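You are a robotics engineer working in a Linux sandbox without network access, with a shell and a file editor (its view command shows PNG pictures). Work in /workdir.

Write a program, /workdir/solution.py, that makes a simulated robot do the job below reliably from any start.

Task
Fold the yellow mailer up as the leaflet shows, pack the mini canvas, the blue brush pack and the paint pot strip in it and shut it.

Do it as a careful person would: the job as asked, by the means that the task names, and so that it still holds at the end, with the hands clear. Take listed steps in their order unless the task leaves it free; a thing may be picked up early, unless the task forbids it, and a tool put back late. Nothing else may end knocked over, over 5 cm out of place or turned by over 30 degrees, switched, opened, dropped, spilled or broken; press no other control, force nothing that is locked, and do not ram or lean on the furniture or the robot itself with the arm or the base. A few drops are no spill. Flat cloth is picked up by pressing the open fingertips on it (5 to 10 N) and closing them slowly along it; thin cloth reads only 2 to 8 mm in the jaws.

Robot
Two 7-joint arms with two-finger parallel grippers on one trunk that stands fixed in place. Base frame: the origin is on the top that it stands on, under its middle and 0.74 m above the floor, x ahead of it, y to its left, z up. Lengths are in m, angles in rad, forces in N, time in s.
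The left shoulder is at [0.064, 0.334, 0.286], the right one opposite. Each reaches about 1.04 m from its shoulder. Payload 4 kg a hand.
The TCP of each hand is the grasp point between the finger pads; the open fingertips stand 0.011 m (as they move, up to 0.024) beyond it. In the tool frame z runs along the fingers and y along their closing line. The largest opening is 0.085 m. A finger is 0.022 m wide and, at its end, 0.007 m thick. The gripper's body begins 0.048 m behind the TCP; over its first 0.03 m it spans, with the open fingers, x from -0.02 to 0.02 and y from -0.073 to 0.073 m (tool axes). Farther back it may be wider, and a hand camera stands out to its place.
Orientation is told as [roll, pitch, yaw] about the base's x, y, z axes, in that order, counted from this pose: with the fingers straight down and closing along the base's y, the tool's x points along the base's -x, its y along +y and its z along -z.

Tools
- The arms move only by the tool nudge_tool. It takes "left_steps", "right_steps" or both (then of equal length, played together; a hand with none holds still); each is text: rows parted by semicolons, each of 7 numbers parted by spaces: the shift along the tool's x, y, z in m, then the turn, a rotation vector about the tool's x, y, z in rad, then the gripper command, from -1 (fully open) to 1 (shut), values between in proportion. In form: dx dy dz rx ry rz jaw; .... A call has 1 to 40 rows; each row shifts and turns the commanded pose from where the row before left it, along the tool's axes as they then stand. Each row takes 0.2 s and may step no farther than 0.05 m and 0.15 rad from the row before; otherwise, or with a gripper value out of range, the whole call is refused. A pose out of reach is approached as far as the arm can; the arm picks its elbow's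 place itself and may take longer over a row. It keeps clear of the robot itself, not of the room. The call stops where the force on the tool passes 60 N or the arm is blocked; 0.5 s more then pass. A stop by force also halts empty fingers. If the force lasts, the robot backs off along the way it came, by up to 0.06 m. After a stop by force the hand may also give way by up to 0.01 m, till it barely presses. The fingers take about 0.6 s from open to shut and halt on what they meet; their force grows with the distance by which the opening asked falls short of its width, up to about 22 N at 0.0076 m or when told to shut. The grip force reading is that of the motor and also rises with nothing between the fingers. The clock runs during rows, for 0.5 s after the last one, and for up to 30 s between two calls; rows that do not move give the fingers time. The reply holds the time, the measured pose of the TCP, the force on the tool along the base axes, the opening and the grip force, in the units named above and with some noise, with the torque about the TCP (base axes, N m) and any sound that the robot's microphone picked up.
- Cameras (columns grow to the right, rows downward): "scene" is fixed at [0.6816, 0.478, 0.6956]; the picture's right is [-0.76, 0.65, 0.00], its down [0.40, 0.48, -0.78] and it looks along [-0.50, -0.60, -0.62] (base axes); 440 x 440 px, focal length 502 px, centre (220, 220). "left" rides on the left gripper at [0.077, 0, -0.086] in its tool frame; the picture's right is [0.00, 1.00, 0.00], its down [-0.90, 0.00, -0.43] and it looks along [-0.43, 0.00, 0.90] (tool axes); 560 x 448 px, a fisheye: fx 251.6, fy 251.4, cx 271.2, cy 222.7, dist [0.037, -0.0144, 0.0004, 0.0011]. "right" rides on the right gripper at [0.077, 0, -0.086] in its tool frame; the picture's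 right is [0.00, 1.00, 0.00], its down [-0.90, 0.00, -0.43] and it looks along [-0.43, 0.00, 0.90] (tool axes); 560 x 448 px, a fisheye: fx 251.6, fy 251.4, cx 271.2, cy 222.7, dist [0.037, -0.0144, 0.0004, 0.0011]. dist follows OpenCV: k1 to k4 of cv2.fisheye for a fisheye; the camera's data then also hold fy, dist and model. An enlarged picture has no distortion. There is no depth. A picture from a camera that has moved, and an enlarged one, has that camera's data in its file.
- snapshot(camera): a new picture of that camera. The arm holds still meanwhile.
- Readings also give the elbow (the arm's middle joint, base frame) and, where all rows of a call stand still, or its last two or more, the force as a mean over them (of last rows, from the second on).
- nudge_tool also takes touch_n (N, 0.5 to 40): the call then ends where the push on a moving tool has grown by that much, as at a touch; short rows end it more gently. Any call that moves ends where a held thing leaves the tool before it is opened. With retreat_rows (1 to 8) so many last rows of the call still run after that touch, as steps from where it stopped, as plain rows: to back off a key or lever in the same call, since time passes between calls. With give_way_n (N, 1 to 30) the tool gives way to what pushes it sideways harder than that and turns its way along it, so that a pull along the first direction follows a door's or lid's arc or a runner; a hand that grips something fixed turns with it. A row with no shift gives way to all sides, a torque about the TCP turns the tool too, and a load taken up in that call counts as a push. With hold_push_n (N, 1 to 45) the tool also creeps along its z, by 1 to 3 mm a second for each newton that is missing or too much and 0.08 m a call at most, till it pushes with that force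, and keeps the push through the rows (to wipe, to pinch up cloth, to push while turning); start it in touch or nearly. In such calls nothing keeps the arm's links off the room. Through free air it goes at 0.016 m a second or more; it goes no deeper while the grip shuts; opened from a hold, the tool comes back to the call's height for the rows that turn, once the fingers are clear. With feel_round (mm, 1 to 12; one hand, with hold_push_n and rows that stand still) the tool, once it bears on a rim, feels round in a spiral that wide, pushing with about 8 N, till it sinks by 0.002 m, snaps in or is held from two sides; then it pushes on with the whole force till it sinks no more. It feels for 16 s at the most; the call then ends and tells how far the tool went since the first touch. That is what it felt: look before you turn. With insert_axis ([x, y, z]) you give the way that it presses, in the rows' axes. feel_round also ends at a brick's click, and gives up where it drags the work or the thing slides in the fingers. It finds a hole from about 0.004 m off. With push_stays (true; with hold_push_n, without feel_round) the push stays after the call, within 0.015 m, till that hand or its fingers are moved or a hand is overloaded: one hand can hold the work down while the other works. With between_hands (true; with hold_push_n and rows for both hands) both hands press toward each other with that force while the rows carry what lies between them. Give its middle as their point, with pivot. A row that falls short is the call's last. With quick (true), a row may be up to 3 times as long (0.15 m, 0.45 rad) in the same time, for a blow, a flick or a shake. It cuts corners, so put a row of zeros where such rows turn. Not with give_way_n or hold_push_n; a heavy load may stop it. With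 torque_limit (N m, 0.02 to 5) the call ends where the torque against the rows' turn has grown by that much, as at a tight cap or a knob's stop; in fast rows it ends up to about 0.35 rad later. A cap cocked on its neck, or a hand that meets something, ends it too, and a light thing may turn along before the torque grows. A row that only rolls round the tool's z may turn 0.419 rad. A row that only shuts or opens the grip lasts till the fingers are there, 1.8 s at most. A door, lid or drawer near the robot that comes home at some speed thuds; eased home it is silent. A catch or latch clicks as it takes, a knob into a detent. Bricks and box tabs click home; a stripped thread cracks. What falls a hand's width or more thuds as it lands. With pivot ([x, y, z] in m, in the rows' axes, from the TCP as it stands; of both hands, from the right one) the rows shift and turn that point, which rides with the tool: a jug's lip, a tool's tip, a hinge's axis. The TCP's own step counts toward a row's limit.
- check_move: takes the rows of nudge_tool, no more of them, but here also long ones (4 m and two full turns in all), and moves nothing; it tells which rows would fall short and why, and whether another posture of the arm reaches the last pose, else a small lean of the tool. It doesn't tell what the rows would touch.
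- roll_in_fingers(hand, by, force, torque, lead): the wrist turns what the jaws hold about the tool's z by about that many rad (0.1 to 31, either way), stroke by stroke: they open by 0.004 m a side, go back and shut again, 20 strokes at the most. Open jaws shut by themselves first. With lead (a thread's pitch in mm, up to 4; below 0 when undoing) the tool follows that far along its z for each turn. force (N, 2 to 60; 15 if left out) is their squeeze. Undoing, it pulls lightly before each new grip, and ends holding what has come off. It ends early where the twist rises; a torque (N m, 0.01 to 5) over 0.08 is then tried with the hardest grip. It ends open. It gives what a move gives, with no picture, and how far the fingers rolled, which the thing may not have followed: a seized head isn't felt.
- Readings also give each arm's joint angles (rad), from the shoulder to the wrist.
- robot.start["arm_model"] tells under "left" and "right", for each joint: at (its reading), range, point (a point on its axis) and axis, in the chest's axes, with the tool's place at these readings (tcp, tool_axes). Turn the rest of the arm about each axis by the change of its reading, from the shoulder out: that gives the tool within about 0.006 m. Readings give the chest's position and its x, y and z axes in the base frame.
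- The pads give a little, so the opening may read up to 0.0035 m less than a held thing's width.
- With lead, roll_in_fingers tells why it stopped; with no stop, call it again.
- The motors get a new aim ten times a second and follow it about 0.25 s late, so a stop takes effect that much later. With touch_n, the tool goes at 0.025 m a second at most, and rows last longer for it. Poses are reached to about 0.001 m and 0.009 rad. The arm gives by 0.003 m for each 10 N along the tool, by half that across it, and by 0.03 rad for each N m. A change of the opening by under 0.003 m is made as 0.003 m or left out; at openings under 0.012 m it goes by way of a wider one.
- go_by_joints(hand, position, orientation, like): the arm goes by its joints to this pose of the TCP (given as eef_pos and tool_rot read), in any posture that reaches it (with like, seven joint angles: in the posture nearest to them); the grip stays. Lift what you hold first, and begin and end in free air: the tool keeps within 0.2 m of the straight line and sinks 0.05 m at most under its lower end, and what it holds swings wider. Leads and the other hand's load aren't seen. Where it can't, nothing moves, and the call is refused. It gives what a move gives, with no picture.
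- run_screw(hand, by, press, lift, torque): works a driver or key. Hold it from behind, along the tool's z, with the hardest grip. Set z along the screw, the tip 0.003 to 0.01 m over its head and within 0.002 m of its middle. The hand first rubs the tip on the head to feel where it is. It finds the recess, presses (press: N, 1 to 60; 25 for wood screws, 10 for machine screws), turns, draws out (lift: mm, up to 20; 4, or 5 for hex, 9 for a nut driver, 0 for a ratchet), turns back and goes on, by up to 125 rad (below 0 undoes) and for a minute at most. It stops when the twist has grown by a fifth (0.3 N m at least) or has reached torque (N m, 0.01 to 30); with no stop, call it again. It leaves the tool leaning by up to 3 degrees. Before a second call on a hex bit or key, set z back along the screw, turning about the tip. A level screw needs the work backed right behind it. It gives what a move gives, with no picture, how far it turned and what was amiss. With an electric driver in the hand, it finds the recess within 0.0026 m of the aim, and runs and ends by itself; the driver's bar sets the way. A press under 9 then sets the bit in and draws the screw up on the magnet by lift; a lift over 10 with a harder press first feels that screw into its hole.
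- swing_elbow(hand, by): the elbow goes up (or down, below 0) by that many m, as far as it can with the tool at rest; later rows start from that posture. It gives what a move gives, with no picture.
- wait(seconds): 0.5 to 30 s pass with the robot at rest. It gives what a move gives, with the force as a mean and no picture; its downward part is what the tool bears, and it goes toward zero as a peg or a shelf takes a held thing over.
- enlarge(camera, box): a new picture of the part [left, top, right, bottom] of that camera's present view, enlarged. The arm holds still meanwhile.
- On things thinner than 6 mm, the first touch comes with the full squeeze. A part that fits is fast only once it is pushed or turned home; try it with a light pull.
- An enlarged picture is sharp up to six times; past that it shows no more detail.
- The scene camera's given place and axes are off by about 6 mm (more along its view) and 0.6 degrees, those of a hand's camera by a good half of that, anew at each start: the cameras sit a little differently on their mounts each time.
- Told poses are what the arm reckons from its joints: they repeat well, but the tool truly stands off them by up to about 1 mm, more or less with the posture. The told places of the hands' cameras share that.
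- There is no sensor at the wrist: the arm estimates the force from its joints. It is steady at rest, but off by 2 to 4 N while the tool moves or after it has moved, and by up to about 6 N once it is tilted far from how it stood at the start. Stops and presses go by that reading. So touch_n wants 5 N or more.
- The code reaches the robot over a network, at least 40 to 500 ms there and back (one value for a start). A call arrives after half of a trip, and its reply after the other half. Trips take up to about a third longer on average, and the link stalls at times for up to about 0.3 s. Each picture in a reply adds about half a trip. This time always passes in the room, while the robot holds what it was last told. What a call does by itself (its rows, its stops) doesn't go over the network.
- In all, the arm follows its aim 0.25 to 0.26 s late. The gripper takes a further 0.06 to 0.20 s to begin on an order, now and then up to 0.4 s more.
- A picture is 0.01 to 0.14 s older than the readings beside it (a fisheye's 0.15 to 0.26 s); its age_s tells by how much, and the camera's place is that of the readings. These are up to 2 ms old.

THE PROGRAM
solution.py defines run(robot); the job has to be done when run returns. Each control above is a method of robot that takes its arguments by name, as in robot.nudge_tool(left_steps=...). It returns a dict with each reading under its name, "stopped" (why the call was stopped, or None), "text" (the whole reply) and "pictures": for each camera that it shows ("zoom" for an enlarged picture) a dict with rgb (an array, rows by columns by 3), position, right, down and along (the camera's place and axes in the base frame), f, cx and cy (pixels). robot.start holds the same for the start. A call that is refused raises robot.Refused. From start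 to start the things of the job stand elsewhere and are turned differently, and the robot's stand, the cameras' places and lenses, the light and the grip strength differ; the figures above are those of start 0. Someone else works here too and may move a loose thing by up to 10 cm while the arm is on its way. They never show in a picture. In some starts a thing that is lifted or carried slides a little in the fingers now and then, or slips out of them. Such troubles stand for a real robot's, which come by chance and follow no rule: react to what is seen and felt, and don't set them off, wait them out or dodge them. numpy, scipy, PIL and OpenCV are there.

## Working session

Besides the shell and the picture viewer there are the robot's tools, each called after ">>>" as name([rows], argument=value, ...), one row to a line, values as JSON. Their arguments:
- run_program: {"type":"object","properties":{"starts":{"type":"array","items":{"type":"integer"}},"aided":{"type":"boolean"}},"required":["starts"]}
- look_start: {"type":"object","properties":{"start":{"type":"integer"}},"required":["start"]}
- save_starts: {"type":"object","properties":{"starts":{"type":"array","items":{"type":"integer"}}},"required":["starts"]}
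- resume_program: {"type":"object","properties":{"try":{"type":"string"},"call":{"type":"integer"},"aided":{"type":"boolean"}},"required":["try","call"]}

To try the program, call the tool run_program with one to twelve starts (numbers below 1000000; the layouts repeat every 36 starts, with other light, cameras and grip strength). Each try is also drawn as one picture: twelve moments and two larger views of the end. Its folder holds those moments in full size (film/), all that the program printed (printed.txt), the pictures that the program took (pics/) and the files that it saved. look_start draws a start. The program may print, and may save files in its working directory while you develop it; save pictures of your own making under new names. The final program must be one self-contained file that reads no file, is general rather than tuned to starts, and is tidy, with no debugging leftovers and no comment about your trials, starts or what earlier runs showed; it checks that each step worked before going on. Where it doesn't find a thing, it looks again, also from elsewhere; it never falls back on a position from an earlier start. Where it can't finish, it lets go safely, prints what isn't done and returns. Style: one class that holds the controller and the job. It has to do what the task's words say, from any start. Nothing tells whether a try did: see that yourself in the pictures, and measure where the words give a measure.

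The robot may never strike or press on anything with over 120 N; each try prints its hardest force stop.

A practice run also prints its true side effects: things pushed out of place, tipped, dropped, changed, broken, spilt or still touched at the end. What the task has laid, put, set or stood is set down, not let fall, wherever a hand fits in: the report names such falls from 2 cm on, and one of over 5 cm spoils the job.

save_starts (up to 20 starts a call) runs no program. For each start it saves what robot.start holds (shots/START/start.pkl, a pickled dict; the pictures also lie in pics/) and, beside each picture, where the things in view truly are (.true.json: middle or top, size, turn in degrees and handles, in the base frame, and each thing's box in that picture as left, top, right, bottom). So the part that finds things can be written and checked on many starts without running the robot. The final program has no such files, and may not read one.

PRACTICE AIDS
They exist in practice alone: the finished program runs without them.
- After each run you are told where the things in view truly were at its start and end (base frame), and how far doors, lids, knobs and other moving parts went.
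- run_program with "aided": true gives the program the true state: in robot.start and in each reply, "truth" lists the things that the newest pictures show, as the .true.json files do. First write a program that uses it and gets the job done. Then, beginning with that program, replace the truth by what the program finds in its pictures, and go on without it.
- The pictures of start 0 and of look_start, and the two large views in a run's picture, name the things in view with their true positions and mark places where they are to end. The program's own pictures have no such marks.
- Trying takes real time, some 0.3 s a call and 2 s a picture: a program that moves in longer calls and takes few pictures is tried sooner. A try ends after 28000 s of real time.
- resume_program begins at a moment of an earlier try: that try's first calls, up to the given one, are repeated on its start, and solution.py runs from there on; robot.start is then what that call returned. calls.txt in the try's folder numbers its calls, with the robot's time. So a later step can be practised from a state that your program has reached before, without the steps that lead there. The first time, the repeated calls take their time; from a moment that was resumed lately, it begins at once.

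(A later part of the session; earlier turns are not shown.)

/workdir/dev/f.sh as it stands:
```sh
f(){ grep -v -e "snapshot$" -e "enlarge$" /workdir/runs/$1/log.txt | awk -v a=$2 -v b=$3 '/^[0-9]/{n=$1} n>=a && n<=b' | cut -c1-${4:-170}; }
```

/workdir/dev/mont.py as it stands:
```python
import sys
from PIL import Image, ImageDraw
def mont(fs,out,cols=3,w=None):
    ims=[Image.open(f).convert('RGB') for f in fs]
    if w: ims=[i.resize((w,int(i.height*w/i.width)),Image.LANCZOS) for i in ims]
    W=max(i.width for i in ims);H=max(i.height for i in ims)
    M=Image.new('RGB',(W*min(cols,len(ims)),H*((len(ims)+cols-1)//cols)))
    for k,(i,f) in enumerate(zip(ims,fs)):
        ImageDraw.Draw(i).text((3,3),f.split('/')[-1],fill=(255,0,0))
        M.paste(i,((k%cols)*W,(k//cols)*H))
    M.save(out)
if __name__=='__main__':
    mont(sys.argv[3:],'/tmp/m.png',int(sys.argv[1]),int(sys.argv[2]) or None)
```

```bash
cd /workdir; . dev/f.sh; f 044_start43 236 266 200 | grep -v MEAS; echo; f 044_start40 22 71 200 | grep -v -e "rise<" 
```

```text
236 485 rise<hover L tip[229 -1 299] e[0 -1 0] F[-1 -2 -2] w0.0
237 490 hover<withdraw L tip[299 -22 309] e[-1 0 0] F[-2 -2 -1] w85.0
238 493 unwind<hover go_by_joints left [0.1 0.2 -0.5 1.7 0.1 1.3 -0.6] -> [0.5 0.1 -0. 1.7 0. 1.3 -0.5]
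239 494 rise<approach R tip[-27 37 75] e[1 0 -114] F[0 0 1] w85.0 STOP stopped in row 3 (right hand): the held thing left the tool; the commanded pose is now the measured one
240 495 rise<approach R tip[-28 37 189] e[0 0 0] F[1 1 -1] w85.0
241 496 approach<hold_floor R tip[-25 -8 180] e[0 0 0] F[-1 1 0] w55.1
FIT approach<hold_floor<fold_tray 294 [ 1.3 -0.7  0.5] fw 85/71 rfe 90/93 rwt 4/1 riw 9/13 lbe 86/89 liw 9/15
245 500 approach<hold_floor R tip[-25 -7 8] e[0 1 0] F[-1 1 1] w55.1
246 502 press<hold_floor R tip[-25 -7 2] e[0 1 -6] F[-1 8 28] w57.1 box(377, -149, 93, 0)
247 504 approach<raise_back_wall L tip[100 116 177] e[0 0 -1] F[-1 -3 -1] w40.8
FIT approach<raise_back_wall<fold_tray 169 [-1.3 -1.   0.1] fw 85/71 rfe 90/93 riw 7/13 liw 9/15
251 508 approach<raise_back_wall L tip[100 116 48] e[0 0 0] F[1 -1 1] w40.8
252 510 raise_back_wall<fold_tray L tip[100 116 47] e[0 0 0] F[1 -1 0] w2.7 box(378, -149, 93, 0)
253 518 raise_back_wall<fold_tray L tip[102 35 67] e[2 3 6] F[9 6 13] w3.7 bw=57 box(386, -149, 90, 0)
FIT measure<measure<raise_back_wall 25 [ 7.7 22.5 -1.3] fw 85/71 bw 72/57 rfe 90/93 rbe 87/90 riw 4/13 liw 5/15
FIT measure<measure<raise_back_wall 109 [ 3.7 22.2  0.6] fw 85/71 rfe 90/93 rbe 87/90 riw 5/13 liw 5/15
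257 522 raise_back_wall<fold_tray L tip[96 7 58] e[-3 -4 13] F[-2 -2 18] w2.7 bw=74
FIT measure<measure<raise_back_wall 93 [ 4.7 22.2  0.6] fw 85/71 rfe 90/93 riw 6/13 liw 5/15
261 525 raise_back_wall<fold_tray L tip[96 5 56] e[-4 -5 13] F[-3 -4 19] w3.1 bw=76
FIT measure<measure<raise_back_wall 115 [12.6 23.   0.5] fw 85/71 rfe 90/93 riw 6/13 low 45/41 liw 6/15
FAILED Traceback (most recent call last):
  File "/workdir/dev/job.py", line 1133, in work
    step()
    ~~~~^^
  File "/workdir/dev/job.py", line 1117, in fold
    self.fold_tray(route[-1])
    ~~~~~~~~~~~~~~^^^^^^^^^^^
  File "/workdir/dev/job.py", line 753, in fold_tray
    self.raise_back_wall()
    ~~~~~~~~~~~~~~~~~~~~^^
  File "/workdir/dev/job.py", line 687, in raise_back_wall
    raise RuntimeError('the back wall did not come up')
RuntimeError: the back wall did not come up

265 528 grip<let_go L tip[88 3 55] e[0 -1 -1] F[-2 -1 -2] w22.8 bw=27
266 531 rise<let_go L tip[90 8 283] e[2 4 -14] F[-2 -3 1] w22.8

22 54 hover<views R tip[20 40 309] e[0 0 0] F[1 1 0] w85.0
24 59 hover<park R tip[97 -520 311] e[-3 0 2] F[-2 1 1] w85.0
25 62 unwind<hover go_by_joints right [-0. 0.1 0.6 1.7 -0.1 1.3 0.7] -> [-0.7 0.1 -0.1 1.7 0. 1.3 0.6]
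FIT survey<fold 1771 [-0.6  0.1  0.2] 
FIND mini canvas 0.57 [214. 496.  36.] [-218.  625.   44.]
FIND mini canvas 0.90 [ 432. -130.  352.] [ 1. -1.  0.]
FIND mini canvas 0.53 [ 258. -399.  339.] [-172. -270.  -12.]
FIND mini canvas 0.96 [ 432. -130.  352.] [ 1. -1.  0.]
FIND blue brush pack 0.73 [214. 649. 222.] [ 2. -1. -2.]
FIND paint pot strip 0.52 [ 86. 364. 180.] [ 16. 594.   2.]
FIND paint pot strip 0.68 [  74. -232.  177.] [ 4. -2. -1.]
FIND paint pot strip 0.87 [  72. -230.  178.] [2. 0. 0.]
27 62 reaches<choose check_move ['every row is in reach']
CHOSE right [ 0.432 -0.13   0.023] ((0, 0, 0),) n 18 top 0.32
28 79 pick<clear R tip[215 294 110] e[0 0 1] F[-2 -2 0] w85.0
FIND mini canvas 0.94 [ 432. -131.  352.] [ 1. -2.  0.]
30 81 pick<clear R tip[216 294 35] e[-1 0 0] F[0 0 -1] w85.0
31 82 pick<clear R tip[217 294 13] e[0 0 0] F[-2 -2 1] w85.0
32 84 grip<pick R tip[216 294 4] e[0 1 1] F[0 0 0] w54.0
33 85 pick<clear R tip[216 294 24] e[-1 1 1] F[-2 -1 -2] w54.0 canvas[432 -130 28 -9 0]
34 85 reaches<choose check_move ['every row is in reach']
CHOSE right [ 0.52  -0.385  0.023] (array([ 0.52  , -0.385 ,  4.7124]),) n 10 top 0.07
35 90 put_aside<clear R tip[279 341 47] e[-183 -62 1] F[-2 0 -1] w0.0 STOP stopped in row 6 (right hand): the held thing left the tool; the commanded pose is now the measured one canvas[456 -167 8 -22
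36 93 put_aside<clear R tip[462 404 46] e[0 0 0] F[0 1 0] w0.0
37 94 set_down<put_aside R tip[463 403 11] e[0 0 0] F[0 1 0] w0.0
38 96 set_down<put_aside R tip[462 403 0] e[0 0 6] F[-3 0 1] w0.0 STOP stopped in row 5 (right hand): the force on the tool changed by as much as was asked; the commanded pose now l
39 97 grip<set_down R tip[462 403 10] e[0 0 0] F[-1 -1 -2] w79.6
42 104 hover<park R tip[611 245 309] e[0 -1 0] F[-2 2 -1] w85.0
43 104 reaches<choose check_move ['left hand would fall short: row 12, 13, 14 (row 12: the arm would meet the other arm; short by 0.011 m and 0.035 rad; another posture of the arm reaches the last pos
44 104 reaches<choose check_move ['left hand would fall short: row 16, 17, 18 (row 16: the arm would meet the other arm; short by 0.073 m and 0.035 rad; another posture of the arm reaches the last pos
45 104 reaches<choose check_move ['left hand would fall short: row 15, 16, 17 (row 15: the arm would meet the other arm; short by 0.058 m and 0.017 rad; no clear posture reaches the last pose from her
46 104 reaches<choose check_move ['left hand would fall short: row 15, 16, 17 (row 15: the arm would meet the other arm; short by 0.057 m and 0.175 rad; no clear posture reaches the last pose from her
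47 104 reaches<choose check_move ['left hand would fall short: row 12, 13, 14 (row 12: the arm would meet the other arm; short by 0.015 m and 0.035 rad; no clear posture reaches the last pose from her
48 104 reaches<choose check_move ['left hand would fall short: row 11, 12, 13 (row 11: the arm would meet the other arm; short by 0.006 m and 0.017 rad; another posture of the arm reaches the last pos
49 104 reaches<choose check_move ['left hand would fall short: row 15, 16, 17, 18 (row 15: the arm would meet the other arm; short by 0.012 m and 0.0 rad; another posture of the arm reaches the last p
50 104 reaches<choose check_move ['left hand would fall short: row 16, 17, 18, 19 (row 16: the arm would meet the other arm; short by 0.029 m and 0.017 rad; another posture of the arm reaches the last
51 104 reaches<choose check_move ['left hand would fall short: row 12, 13, 14 (row 12: the arm would meet the other arm; short by 0.021 m and 0.052 rad; no clear posture reaches the last pose from her
52 104 reaches<choose check_move ['left hand would fall short: row 13, 14, 15 (row 13: the arm would meet the other arm; short by 0.02 m and 0.052 rad; no clear posture reaches the last pose from here
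53 104 reaches<choose check_move ['left hand would fall short: row 13, 14, 15 (row 13: the arm would meet the other arm; short by 0.022 m and 0.0 rad; no clear posture reaches the last pose from here;
54 104 reaches<choose check_move ['every row is in reach']
CHOSE right [ 0.073 -0.224  0.028] ((0, 45, 20),) n 23 top 0.32
55 116 pick<clear R tip[345 -67 224] e[1 0 2] F[0 -2 1] w67.2
56 117 pick<clear R tip[344 -67 109] e[-1 0 1] F[0 1 -2] w67.2
FIND paint pot strip 0.92 [  70. -230.  177.] [ 0.  0. -1.]
58 119 pick<clear R tip[343 -69 38] e[-1 0 0] F[0 1 -1] w67.2
59 121 pick<clear R tip[343 -69 17] e[-1 -1 1] F[1 -1 0] w67.2
60 122 grip<pick R tip[345 -73 12] e[-1 0 1] F[1 0 1] w26.8 pot[67 -224 9 -179 0]
61 124 pick<clear R tip[345 -73 32] e[-1 -1 1] F[1 0 -2] w26.8 pot[67 -224 29 -179 0]
62 124 reaches<choose check_move ['every row is in reach']
CHOSE right [0.517 0.29  0.028] (array([0.52 , 0.295, 0.   ]),) n 36 top 0.07
63 133 put_aside<clear R tip[-213 358 55] e[-2 -2 2] F[-2 -1 -1] w26.8 box(206, 166, -68, 0) pot[520 293 52 -15 2]
64 134 set_down<put_aside R tip[-213 358 25] e[-1 -2 2] F[0 -1 0] w26.8 pot[520 292 22 -15 2]
65 135 set_down<put_aside R tip[-214 358 15] e[-2 -2 10] F[-3 -1 2] w26.8 STOP stopped in row 5 (right hand): the force on the tool changed by as much as was asked; the commanded pose now l pot[520 29
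66 137 grip<set_down R tip[-213 356 17] e[1 1 0] F[-3 0 0] w52.4
69 142 hover<park R tip[-19 484 314] e[-630 231 3] F[0 0 0] w85.0 STOP stopped in row 12 (right hand): the force on the tool passed its limit at 60 N (the readings are from after th
FAILED ev/job.py", line 413, in park
    self.hover(hand, 0.35, SIDE[hand] * 0.52)
    ~~~~~~~~~~^^^^^^^^^^^^^^^^^^^^^^^^^^^^^^^
  File "/workdir/dev/job.py", line 409, in hover
    self.travel(hand, pose, height)
    ~~~~~~~~~~~^^^^^^^^^^^^^^^^^^^^
  File "/workdir/dev/job.py", line 382, in travel
    self.move(hand, self.descent(hand, pose, over))
    ~~~~~~~~~^^^^^^^^^^^^^^^^^^^^^^^^^^^^^^^^^^^^^^
  File "/workdir/dev/job.py", line 332, in move
    raise RuntimeError('the %s hand was %s' % (hand, stop))
RuntimeError: the right hand was stopped in row 12 (right hand): the force on the tool passed its limit at 60 N (the readings are from after the stop); the commanded pose is now the measured one

70 143 grip<let_go L tip[-425 157 311] e[0 0 0] F[0 0 0] w85.0
71 144 grip<let_go R tip[-21 482 313] e[0 0 0] F[-2 -2 1] w85.0
PRINT Not done: folding the mailer, packing the three things, shutting it (the right hand was stopped in row 12 (right hand): the force on the tool passed its limit at 60 N (the readings are from afte
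DONE
real 236
```

```bash
cd /workdir; grep FIND runs/044_start49/log.txt | grep brush; ls runs/044_start49/pics/*.png | tr '\n' ' ' | sed 's/runs.044_start49.pics.//g'; python dev/mont.py 4 330 $(ls runs/044_start49/pics/*left.png | sed -n '2,5p;7,12p')
```

```text
FIND blue brush pack 0.62 [ 45. 646. 140.] [4. 2. 1.]
FIND blue brush pack 0.63 [ 46. 645. 140.] [5. 1. 1.]
FIND blue brush pack 0.57 [414. 236. 122.] [ 373. -408.  -18.]
FIND blue brush pack 0.51 [236. 353. 210.] [ 195. -291.   71.]
FIND blue brush pack 0.51 [ 35. 826.   0.] [ -6. 182.  41.]
FIND blue brush pack 0.50 [238. 359. 210.] [ 197. -285.   71.]
FIND blue brush pack 0.50 [230. 348. 210.] [ 189. -296.   71.]
FIND blue brush pack 0.57 [ 150. -787.   -2.] [  109. -1431.    40.]
000_left.png 000_right.png 000_scene.png 008_left.png 012_left.png 016_left.png 019_left.png 023_right.png 027_right.png 031_right.png 034_right.png 038_zoom.png 044_left.png 060_left.png 064_left.png 066_right.png 070_right.png 076_left.png 080_left.png 082_left.png 087_right.png 091_right.png 093_right.png 
```

View /tmp/m.png

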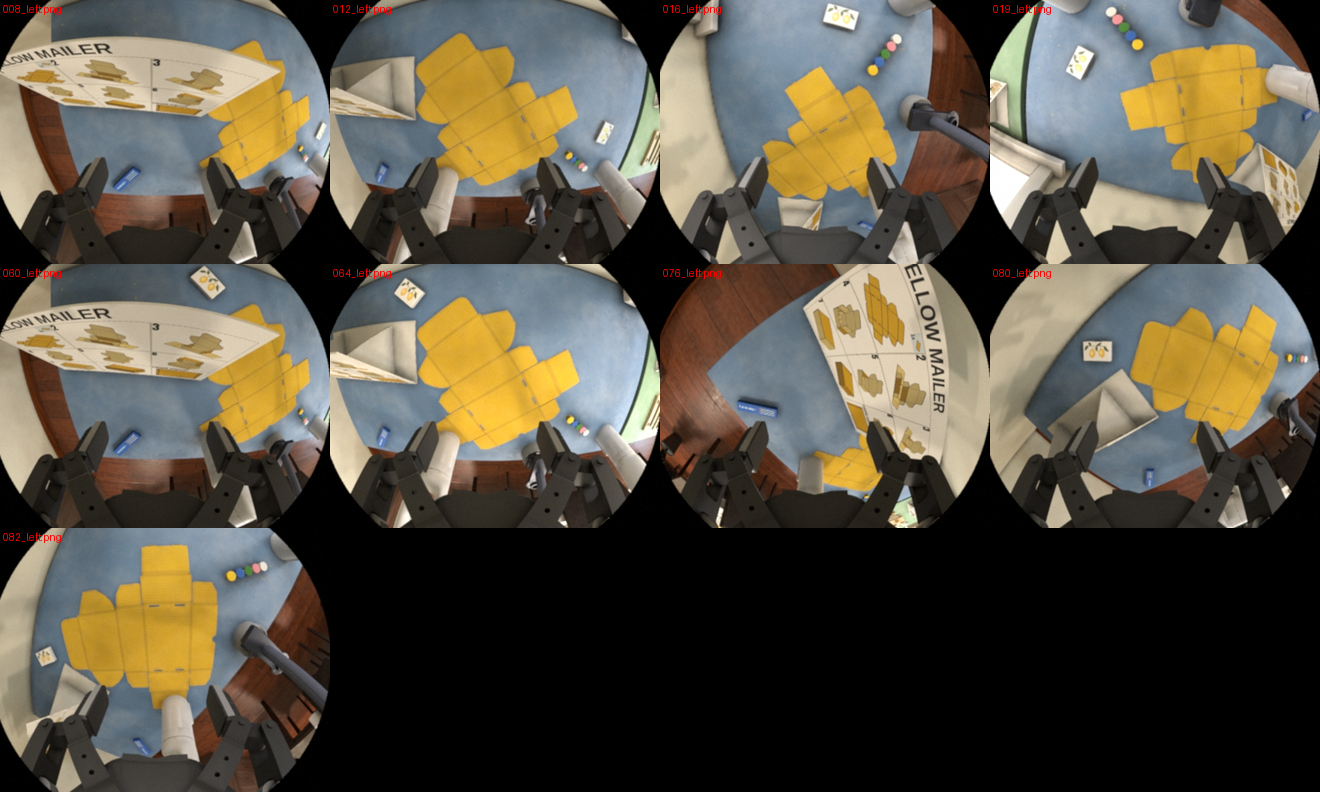

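```bash
cd /workdir; ls; ls dev; wc -l dev/job.py; sed -n 1,330p dev/job.py
```

```text
dev
pics
runs
shots
solution.py
start0
__pycache__
f.sh
harness.py
job.py
job_044.py
job_v1.py
job_v2.py
kin.py
l.sh
layouts.py
lib0.py
lib1.py
log.sh
map.py
mon.sh
mont.py
post.py
pre.py
s.sh
see.py
state.py
states
vis.py
z.sh
1141 dev/job.py
"""Folds the yellow mailer, packs the three art things in it and shuts it.

The mailer's frame has its origin under the middle of the floor, y toward the lid and x along the front wall.
A pose is (TCP position, tool axes, opening); a place on the table is (x, y, yaw).
"""
import contextlib
import itertools
import re

import cv2
import numpy as np
from scipy.optimize import least_squares
from scipy.spatial import cKDTree
from scipy.spatial.transform import Rotation

DEG = np.pi / 180
EX, EY, EZ = np.eye(3)
OPEN = 0.085
WRIST = 0.31
FINGER = 0.011
HALF = 0.0015
LOW = 0.07
HIGH = 0.32
GIVE = 0.0005
CELL = 0.005
HAND = {1: 'left', -1: 'right'}
SIDE = {'left': 1, 'right': -1}
SHOULDER = {'left': np.array([0.064, 0.334, 0.286]), 'right': np.array([0.064, -0.334, 0.286])}
PILLARS = np.array([[0, 0], [0.062, 0.334], [0.062, -0.334]])
LID_CREASE = np.array([0, 0.0653, 0.0764])
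ITEMS = {'mini canvas': (0.080, 0.054, 0.016),
         'blue brush pack': (0.140, 0.034, 0.016),
         'paint pot strip': (0.143, 0.027, 0.018)}
# The table, the card and the brush pack as grounds for an item: colour, and how many mm of it show round the item.
GROUNDS = [((80, 92, 106), 9), ((140, 105, 35), 9), ((40, 55, 85), 1)]
# The way of the fingertip that rolls a side wall: x and z in mm, the hand's lean in degrees, the opening in mm.
ROLL = [(190, 90, 45, 83), (158, 120, 45, 83), (124, 132, 45, 83), (88, 134, 45, 83), (64, 127, 45, 83), (50, 115, 45, 83),
        (38, 93, 32, 82), (36.5, 66, 15, 73), (44, 46.5, 0, 62), (53.4, 34, 0, 52.6), (61.5, 27, 0, 44.5), (68, 25, 0, 38),
        (75, 24, 0, 31), (82, 24, 0, 24), (89, 25, 0, 17), (95, 26, 0, 10), (105, 27, 0, 0)]
# Balls that fill the hand: x and y from the fingertips' middle, height over them, radius.
HULL = np.array([(0, 0.05, 0.055, 0.024), (0, -0.05, 0.055, 0.024), (0, 0.05, 0.09, 0.026), (0, -0.05, 0.09, 0.026),
                 (0.077, 0, 0.105, 0.032), (0.07, 0, 0.16, 0.04), (-0.035, 0, 0.12, 0.032), (0, 0, 0.15, 0.048),
                 (0, 0, 0.22, 0.048), (0, 0, 0.29, 0.052)])


# ---- geometry ----

def turn(vector):
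    return Rotation.from_rotvec(vector).as_matrix()


def wrap(angle):
    return (angle + np.pi) % (2 * np.pi) - np.pi


def first(row):
    return row[0]


def unit(vector):
    return np.asarray(vector, float) / np.linalg.norm(vector)


def tilted(a, b, degrees):
    """The direction a, swung by so many degrees toward b."""
    return np.asarray(a) * np.cos(degrees * DEG) + np.asarray(b) * np.sin(degrees * DEG)


def tool_axes(along, camera):
    z = unit(along)
    x = unit(camera - z * (z @ camera))
    return np.column_stack([x, np.cross(z, x), z])


def tip_reach(width):
    """How far the fingertips stand beyond the TCP at this opening."""
    return np.sqrt(0.0575 ** 2 - (width / 2 - 0.0057) ** 2) - 0.033


def placed(place, points):
    """Points of a thing's own frame in the base frame."""
    return np.asarray(points) @ turn(EZ * place[2]).T + [place[0], place[1], 0]


def moved(pose, old, new):
    """The pose carried along with a thing that goes from one place to another."""
    return placed([*new[:2], new[2] - old[2]], pose[0] - [*old[:2], 0]), turn(EZ * (new[2] - old[2])) @ pose[1], pose[2]


def raised(pose, height):
    return (np.array([*pose[0][:2], max(height, pose[0][2])]), *pose[1:])


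def grid(centre, half, step):
    x, y = (np.arange(-(h // step), h // step + 1) * step for h in np.broadcast_to(half, 2))
    return np.stack(np.meshgrid(centre[0] + x, centre[1] + y, indexing='ij'), -1)


def lifted(cells, height):
    return np.concatenate([cells, np.full((*cells.shape[:-1], 1), height)], -1)


def blank():
    """The mailer's panels, each with its parent, a point of its crease, the crease's axis and points of its rim."""
    def whole(half):
        return half + [(-x, y) for x, y in half[::-1]]

    ear = [(99.8, 67), (159.4, 67), (159.4, 120.5), (133, 134.5), (99.8, 137)]
    inner = [(185.1, -61.5), (258, -58), (260, -34), (258, -15), (258, 15), (260, 34), (258, 58), (185.1, 61.5)]
    wing = [(92, 143), (112, 147), (130, 159), (144.5, 175), (158, 195), (158, 234), (92, 257)]
    panels = {
        'floor': (None, (0, 0), (0, 0), whole([(103.4, -64), (103.4, 64)])),
        'front': ('floor', (0, -64), (0, -1), whole([(0, -127.5), (8, -130.5), (11, -138.5), (99.8, -138.5), (99.8, -64)])),
        'back': ('floor', (0, 64), (0, 1), whole([(99.8, 64), (99.8, 138.9)])),
        'lid': ('back', (0, 138.9), (0, 1), whole([(92, 138.9), (92, 263.6)])),
        'tuck': ('lid', (0, 263.6), (0, 1), whole([(87.4, 263.6), (87.4, 312), (81.5, 326.5), (67, 332)]))}
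    for side in HAND:
        for name, parent, crease, rim in (
                ('front ear', 'front', 99.8, [(x, -y) for x, y in ear]),
                ('back ear', 'back', 99.8, ear),
                ('outer', 'floor', 103.4, [(103.4, -65.5), (178.3, -65.5), (178.3, 65.5), (103.4, 65.5)]),
                ('top', ('outer', side), 178.3, [(178.3, -65.5), (185.1, -65.5), (185.1, 65.5), (178.3, 65.5)]),
                ('inner', ('top', side), 185.1, inner),
                ('wing', 'lid', 92, wing)):
            panels[name, side] = (parent, (side * crease, 0), (side, 0), [(side * x, y) for x, y in rim])
    for name, (parent, crease, out, corners) in panels.items():
        corners = lifted(np.array(corners) / 1000, 0)
        rim = np.vstack([np.linspace(a, b, int(np.linalg.norm(b - a) / 0.007) + 2)
                         for a, b in zip(corners, np.roll(corners, -1, 0)) if np.any(a != b)])
        panels[name] = (parent, np.array([*crease, 0]) / 1000, np.cross([*out, 0], EZ), rim)
    return panels


PANELS = blank()


def rims(place, angles, eye=EZ):
    """The rim of each panel, on the face that is turned to the eye."""
    frames, result = {None: (turn(EZ * place[2]), np.array([*place[:2], HALF]))}, []
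    folds = turn([panel[2] * angles[name] * DEG for name, panel in PANELS.items()])
    for fold, (name, (parent, crease, _, rim)) in zip(folds, PANELS.items()):
        axes, origin = frames[parent]
        axes, origin = frames[name] = axes @ fold, origin + axes @ (crease - fold @ crease)
        result.append(origin + (rim + EZ * np.copysign(HALF, (eye - origin) @ axes[:, 2])) @ axes.T)
    return result


def spots(place, angles, shares):
    """Points spread over the panels, at these shares of the way from their middles to their rims."""
    return np.vstack([rim.mean(0) + share * (rim[::5] - rim.mean(0)) for rim in rims(place, angles) for share in shares])


# ---- pictures ----

def project(picture, points, mount):
    """Where these points show in the picture; mount is the camera's shift and turn from its told pose."""
    axes = np.column_stack([picture['right'], picture['down'], picture['along']])
    seen = ((points - picture['position']) @ axes - mount[:3]) @ turn(mount[3:])
    off = np.hypot(seen[..., 0], seen[..., 1]) + 1e-9
    angle = np.arctan2(off, seen[..., 2])
    if 'dist' in picture:
        radius = angle * np.polyval([*picture['dist'][::-1], 1], np.minimum(angle, 1.4) ** 2)
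    else:
        radius = np.tan(np.minimum(angle, 1.4))
    focal = [picture['f'], picture.get('fy', picture['f'])]
    return seen[..., :2] * (radius / off)[..., None] * focal + [picture['cx'] - 0.5, picture['cy'] - 0.5]


def sample(image, pixels):
    return cv2.remap(image, pixels.astype(np.float32), None, cv2.INTER_LINEAR)


def hues(rgb):
    """Warmth, green tint and brightness, on a scale on which the light only adds a constant."""
    return np.log(rgb + 4) @ np.float32([[1, -0.6, 0], [0, 1.2, 0.8], [-1, -0.6, 0]])


def classify(picture):
    """Adds to a picture how yellow each pixel is, and which pixels show card, the blue table or something pale."""
    rgb = cv2.GaussianBlur(np.asarray(picture['rgb'], np.float32), (0, 0), 0.8)
    warmth, tint, _ = hues(rgb).transpose(2, 0, 1)
    card = (warmth > 0.6) & (tint > 0.27)
    plain = (abs(tint) < 0.12) & (rgb[..., 2] > 56)
    table = plain & (abs(warmth + 0.2) < 0.35)
    table &= warmth < np.percentile(np.r_[warmth[table], 0], 25) + 0.22
    pale = plain & ~table & (abs(warmth - 0.2) < 0.45) & (rgb[..., 1] > np.median(np.r_[rgb[table][:, 1], 100]))
    return dict(picture, colour=rgb, tone=rgb @ np.float32([0.5, 0.5, -1]),
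                card=np.float32(card), table=np.float32(table), pale=np.float32(pale))


def outlines(picture, place, angles, mount):
    parts = rims(place, angles, picture['position'])
    return np.split(project(picture, np.vstack(parts), mount), np.cumsum([len(part) for part in parts[:-1]]))


def filled(shape, polygons):
    mask = np.zeros(shape, np.uint8)
    for polygon in polygons:
        cv2.fillPoly(mask, [np.int32(np.round(polygon * 8))], 1, shift=3)
    return mask


def card_edges(picture, polygons, reach):
    """Seeks card against table across the expected silhouette: at which rim points, their normals, and the edge."""
    points = np.vstack(polygons)
    before, after = (np.vstack([np.roll(polygon, k, 0) for polygon in polygons]) - points for k in (1, -1))
    normals = (before - after)[:, ::-1] * [1, -1]
    normals /= np.linalg.norm(normals, axis=1, keepdims=True) + 1e-9
    across = points[:, None] + normals[:, None] * np.array([-6, -2.5, 2.5, 6])[:, None]
    covered = sample(filled(picture['tone'].shape, polygons), across).astype(int)
    outer = (abs(covered @ [1, 1, -1, -1]) == 2) & (np.sum(before * after, 1) < -1)
    normals *= (covered[:, 1] - covered[:, 2])[:, None]
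    steps = np.arange(-reach - 3, reach + 4)
    lines = points[:, None] + normals[:, None] * steps[:, None]
    card, table = sample(picture['card'], lines), sample(cv2.dilate(picture['table'], np.ones((5, 5))), lines)
    drop = -np.gradient(sample(picture['tone'], lines), axis=1)
    fits = (card[:, :-6] > 0.9) & (card[:, 6:] < 0.1) & (table[:, 6:] > 0.9)
    fits &= drop[:, 3:-3] >= np.maximum(drop[:, 2:-4], drop[:, 4:-2])
    score = fits * drop[:, 3:-3] / (1 + abs(steps[3:-3]) / reach)
    found = np.flatnonzero(outer & (score.max(1) > 4))
    best = score[found].argmax(1) + 3
    a, b, c = (drop[found, best + k] for k in (-1, 0, 1))
    offset = steps[best] + (c - a) / (2 * (2 * b - a - c) + 1e-6)
    return found, normals[found], points[found] + normals[found] * offset[:, None]


def pattern(name, x, y, base):
    """The colours of an item's top and of what it lies on at this height, at these places of its own frame (mm)."""
    ground, margin = GROUNDS[np.searchsorted([0.001, 0.03], base)]
    rgb = np.zeros((*x.shape, 3), np.float32) + np.float32(ground)
    length, width, _ = np.array(ITEMS[name]) * 500
    top = (abs(x) < length) & (abs(y) < width)
    if name == 'mini canvas':
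        rgb[top] = 235, 230, 215
        rgb[np.hypot(abs(x) - 14, (y + 4) / 1.3) < 9] = 235, 205, 105
        rgb[np.hypot(np.minimum(abs(x - 2), abs(abs(x + 1) - 27)), (y - 12) / 1.6) < 4.5] = 115, 120, 85
    elif name == 'blue brush pack':
        rgb[top] = 50, 88, 145
        rgb[(abs(x + 36) < 27) & (abs(y) < 10) | (abs(x - 32) < 31) & (abs(y) < 5)] = 115, 128, 160
    else:
        for k, colour in enumerate(((230, 205, 80), (92, 122, 178), (105, 145, 82), (225, 152, 148), (228, 228, 215))):
            rgb[np.hypot(x - 29 * (k - 2), y) < width] = colour
    return rgb, (abs(x) < length + margin) & (abs(y) < width + margin)


def match(name, view, cells, yaws, base):
    """The best likeness of an item in a view from above, and its place."""
    def soft(rgb):
        return hues(cv2.GaussianBlur(rgb, (0, 0), 0.0025 / step))

    step, best = cells[1, 0, 0] - cells[0, 0, 0], (0, np.zeros(3))
    view, own = soft(view), grid((0, 0), ITEMS[name][0] / 2 + 0.012, step)
    for yaw in yaws:
        rgb, mask = pattern(name, *(own @ turn(EZ * yaw)[:2, :2] * 1000).transpose(2, 0, 1), base)
        score = cv2.matchTemplate(view, soft(rgb), cv2.TM_CCOEFF_NORMED, mask=np.float32(mask))
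        score[~(abs(score) <= 1)] = 0
        row, column = np.unravel_index(score.argmax(), score.shape)
        if score[row, column] > best[0]:
            best = score[row, column], np.r_[cells[row + len(own) // 2, column + len(own) // 2], yaw]
    return best


class Packer:
    def __init__(self, robot):
        self.robot = robot
        self.state = robot.start
        self.aim = {hand: self.pose(hand) for hand in SIDE}
        self.clicks = 0
        self.mounts = {camera: np.zeros(6) for camera in ('left', 'right', 'scene')}
        self.place = np.array([0.25, 0.0, 0.0])
        self.angles = dict.fromkeys(PANELS, 0.0)
        self.slack = {}
        self.items = {}
        self.cells = grid((0.27, 0), (0.45, 0.95), CELL)
        self.free = self.tall = self.zone = np.zeros(self.cells.shape[:2], bool)
        self.edge = None
        self.stack = 0.0

    # ---- arms ----

    def call(self, name, **arguments):
        reply = getattr(self.robot, name)(**arguments)
        if 'left_eef_pos' in reply:
            self.state = reply
        self.clicks += sum(line.count('click') for line in reply['text'].splitlines() if line.startswith('heard'))
        return reply

    def pose(self, hand):
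        axes = Rotation.from_euler('xyz', self.state[hand + '_tool_rot']).as_matrix() @ np.diag([-1., 1, -1])
        return np.array(self.state[hand + '_eef_pos']), axes, min(self.state[hand + '_gripper_width'], OPEN)

    def resync(self, hand):
        self.aim[hand] = self.pose(hand)[:2] + self.aim[hand][2:]

    @staticmethod
    def divide(start, way, step):
        """The way in pieces that are short enough for one row each."""
        poses = [start]
        for q, to, width in way:
            p, axes, _ = poses[-1]
            spin = Rotation.from_matrix(axes.T @ to).as_rotvec()
            n = max(1, int(np.ceil(max(np.linalg.norm(q - p) / step, np.linalg.norm(spin) / 0.14))))
            poses += [(p + (q - p) * k / n, axes @ turn(spin * k / n), width) for k in range(1, n + 1)]
        return poses[1:]

    @staticmethod
    def rows(poses):
        return ';'.join('%.6f %.6f %.6f %.6f %.6f %.6f %.3f' % (
            *(axes.T @ (q - p)), *Rotation.from_matrix(axes.T @ to).as_rotvec(), 1 - 2 * width / OPEN)
            for (p, axes, _), (q, to, width) in zip(poses, poses[1:]))

    def move(self, hand, way, step=0.045, **options):
        """Takes the hand through these poses, or with touch_n up to a touch; tells whether it touched."""
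        way = self.divide(self.aim[hand], way, step)
        while way:
            part, way = way[:40], way[40:]
            reply = self.call('nudge_tool', **{hand + '_steps': self.rows([self.aim[hand]] + part)}, **options)
            self.aim[hand], stop = part[-1], reply['stopped']
            if not stop and 'out of reach' not in reply['text']:
                continue
            self.resync(hand)
            if not stop:
                if np.linalg.norm(self.aim[hand][0] - part[-1][0]) > 0.008:
                    raise RuntimeError('the %s hand fell short' % hand)
                way = self.divide(self.aim[hand], way, 0.045)
            elif 'left the tool' in stop:
                row = re.search(r'row (\d+)', stop)
                way = self.divide(self.aim[hand], part[int(row.group(1)) - 1 if row else -1:] + way, 0.045)
            elif 'touch_n' in options:
                return True
```

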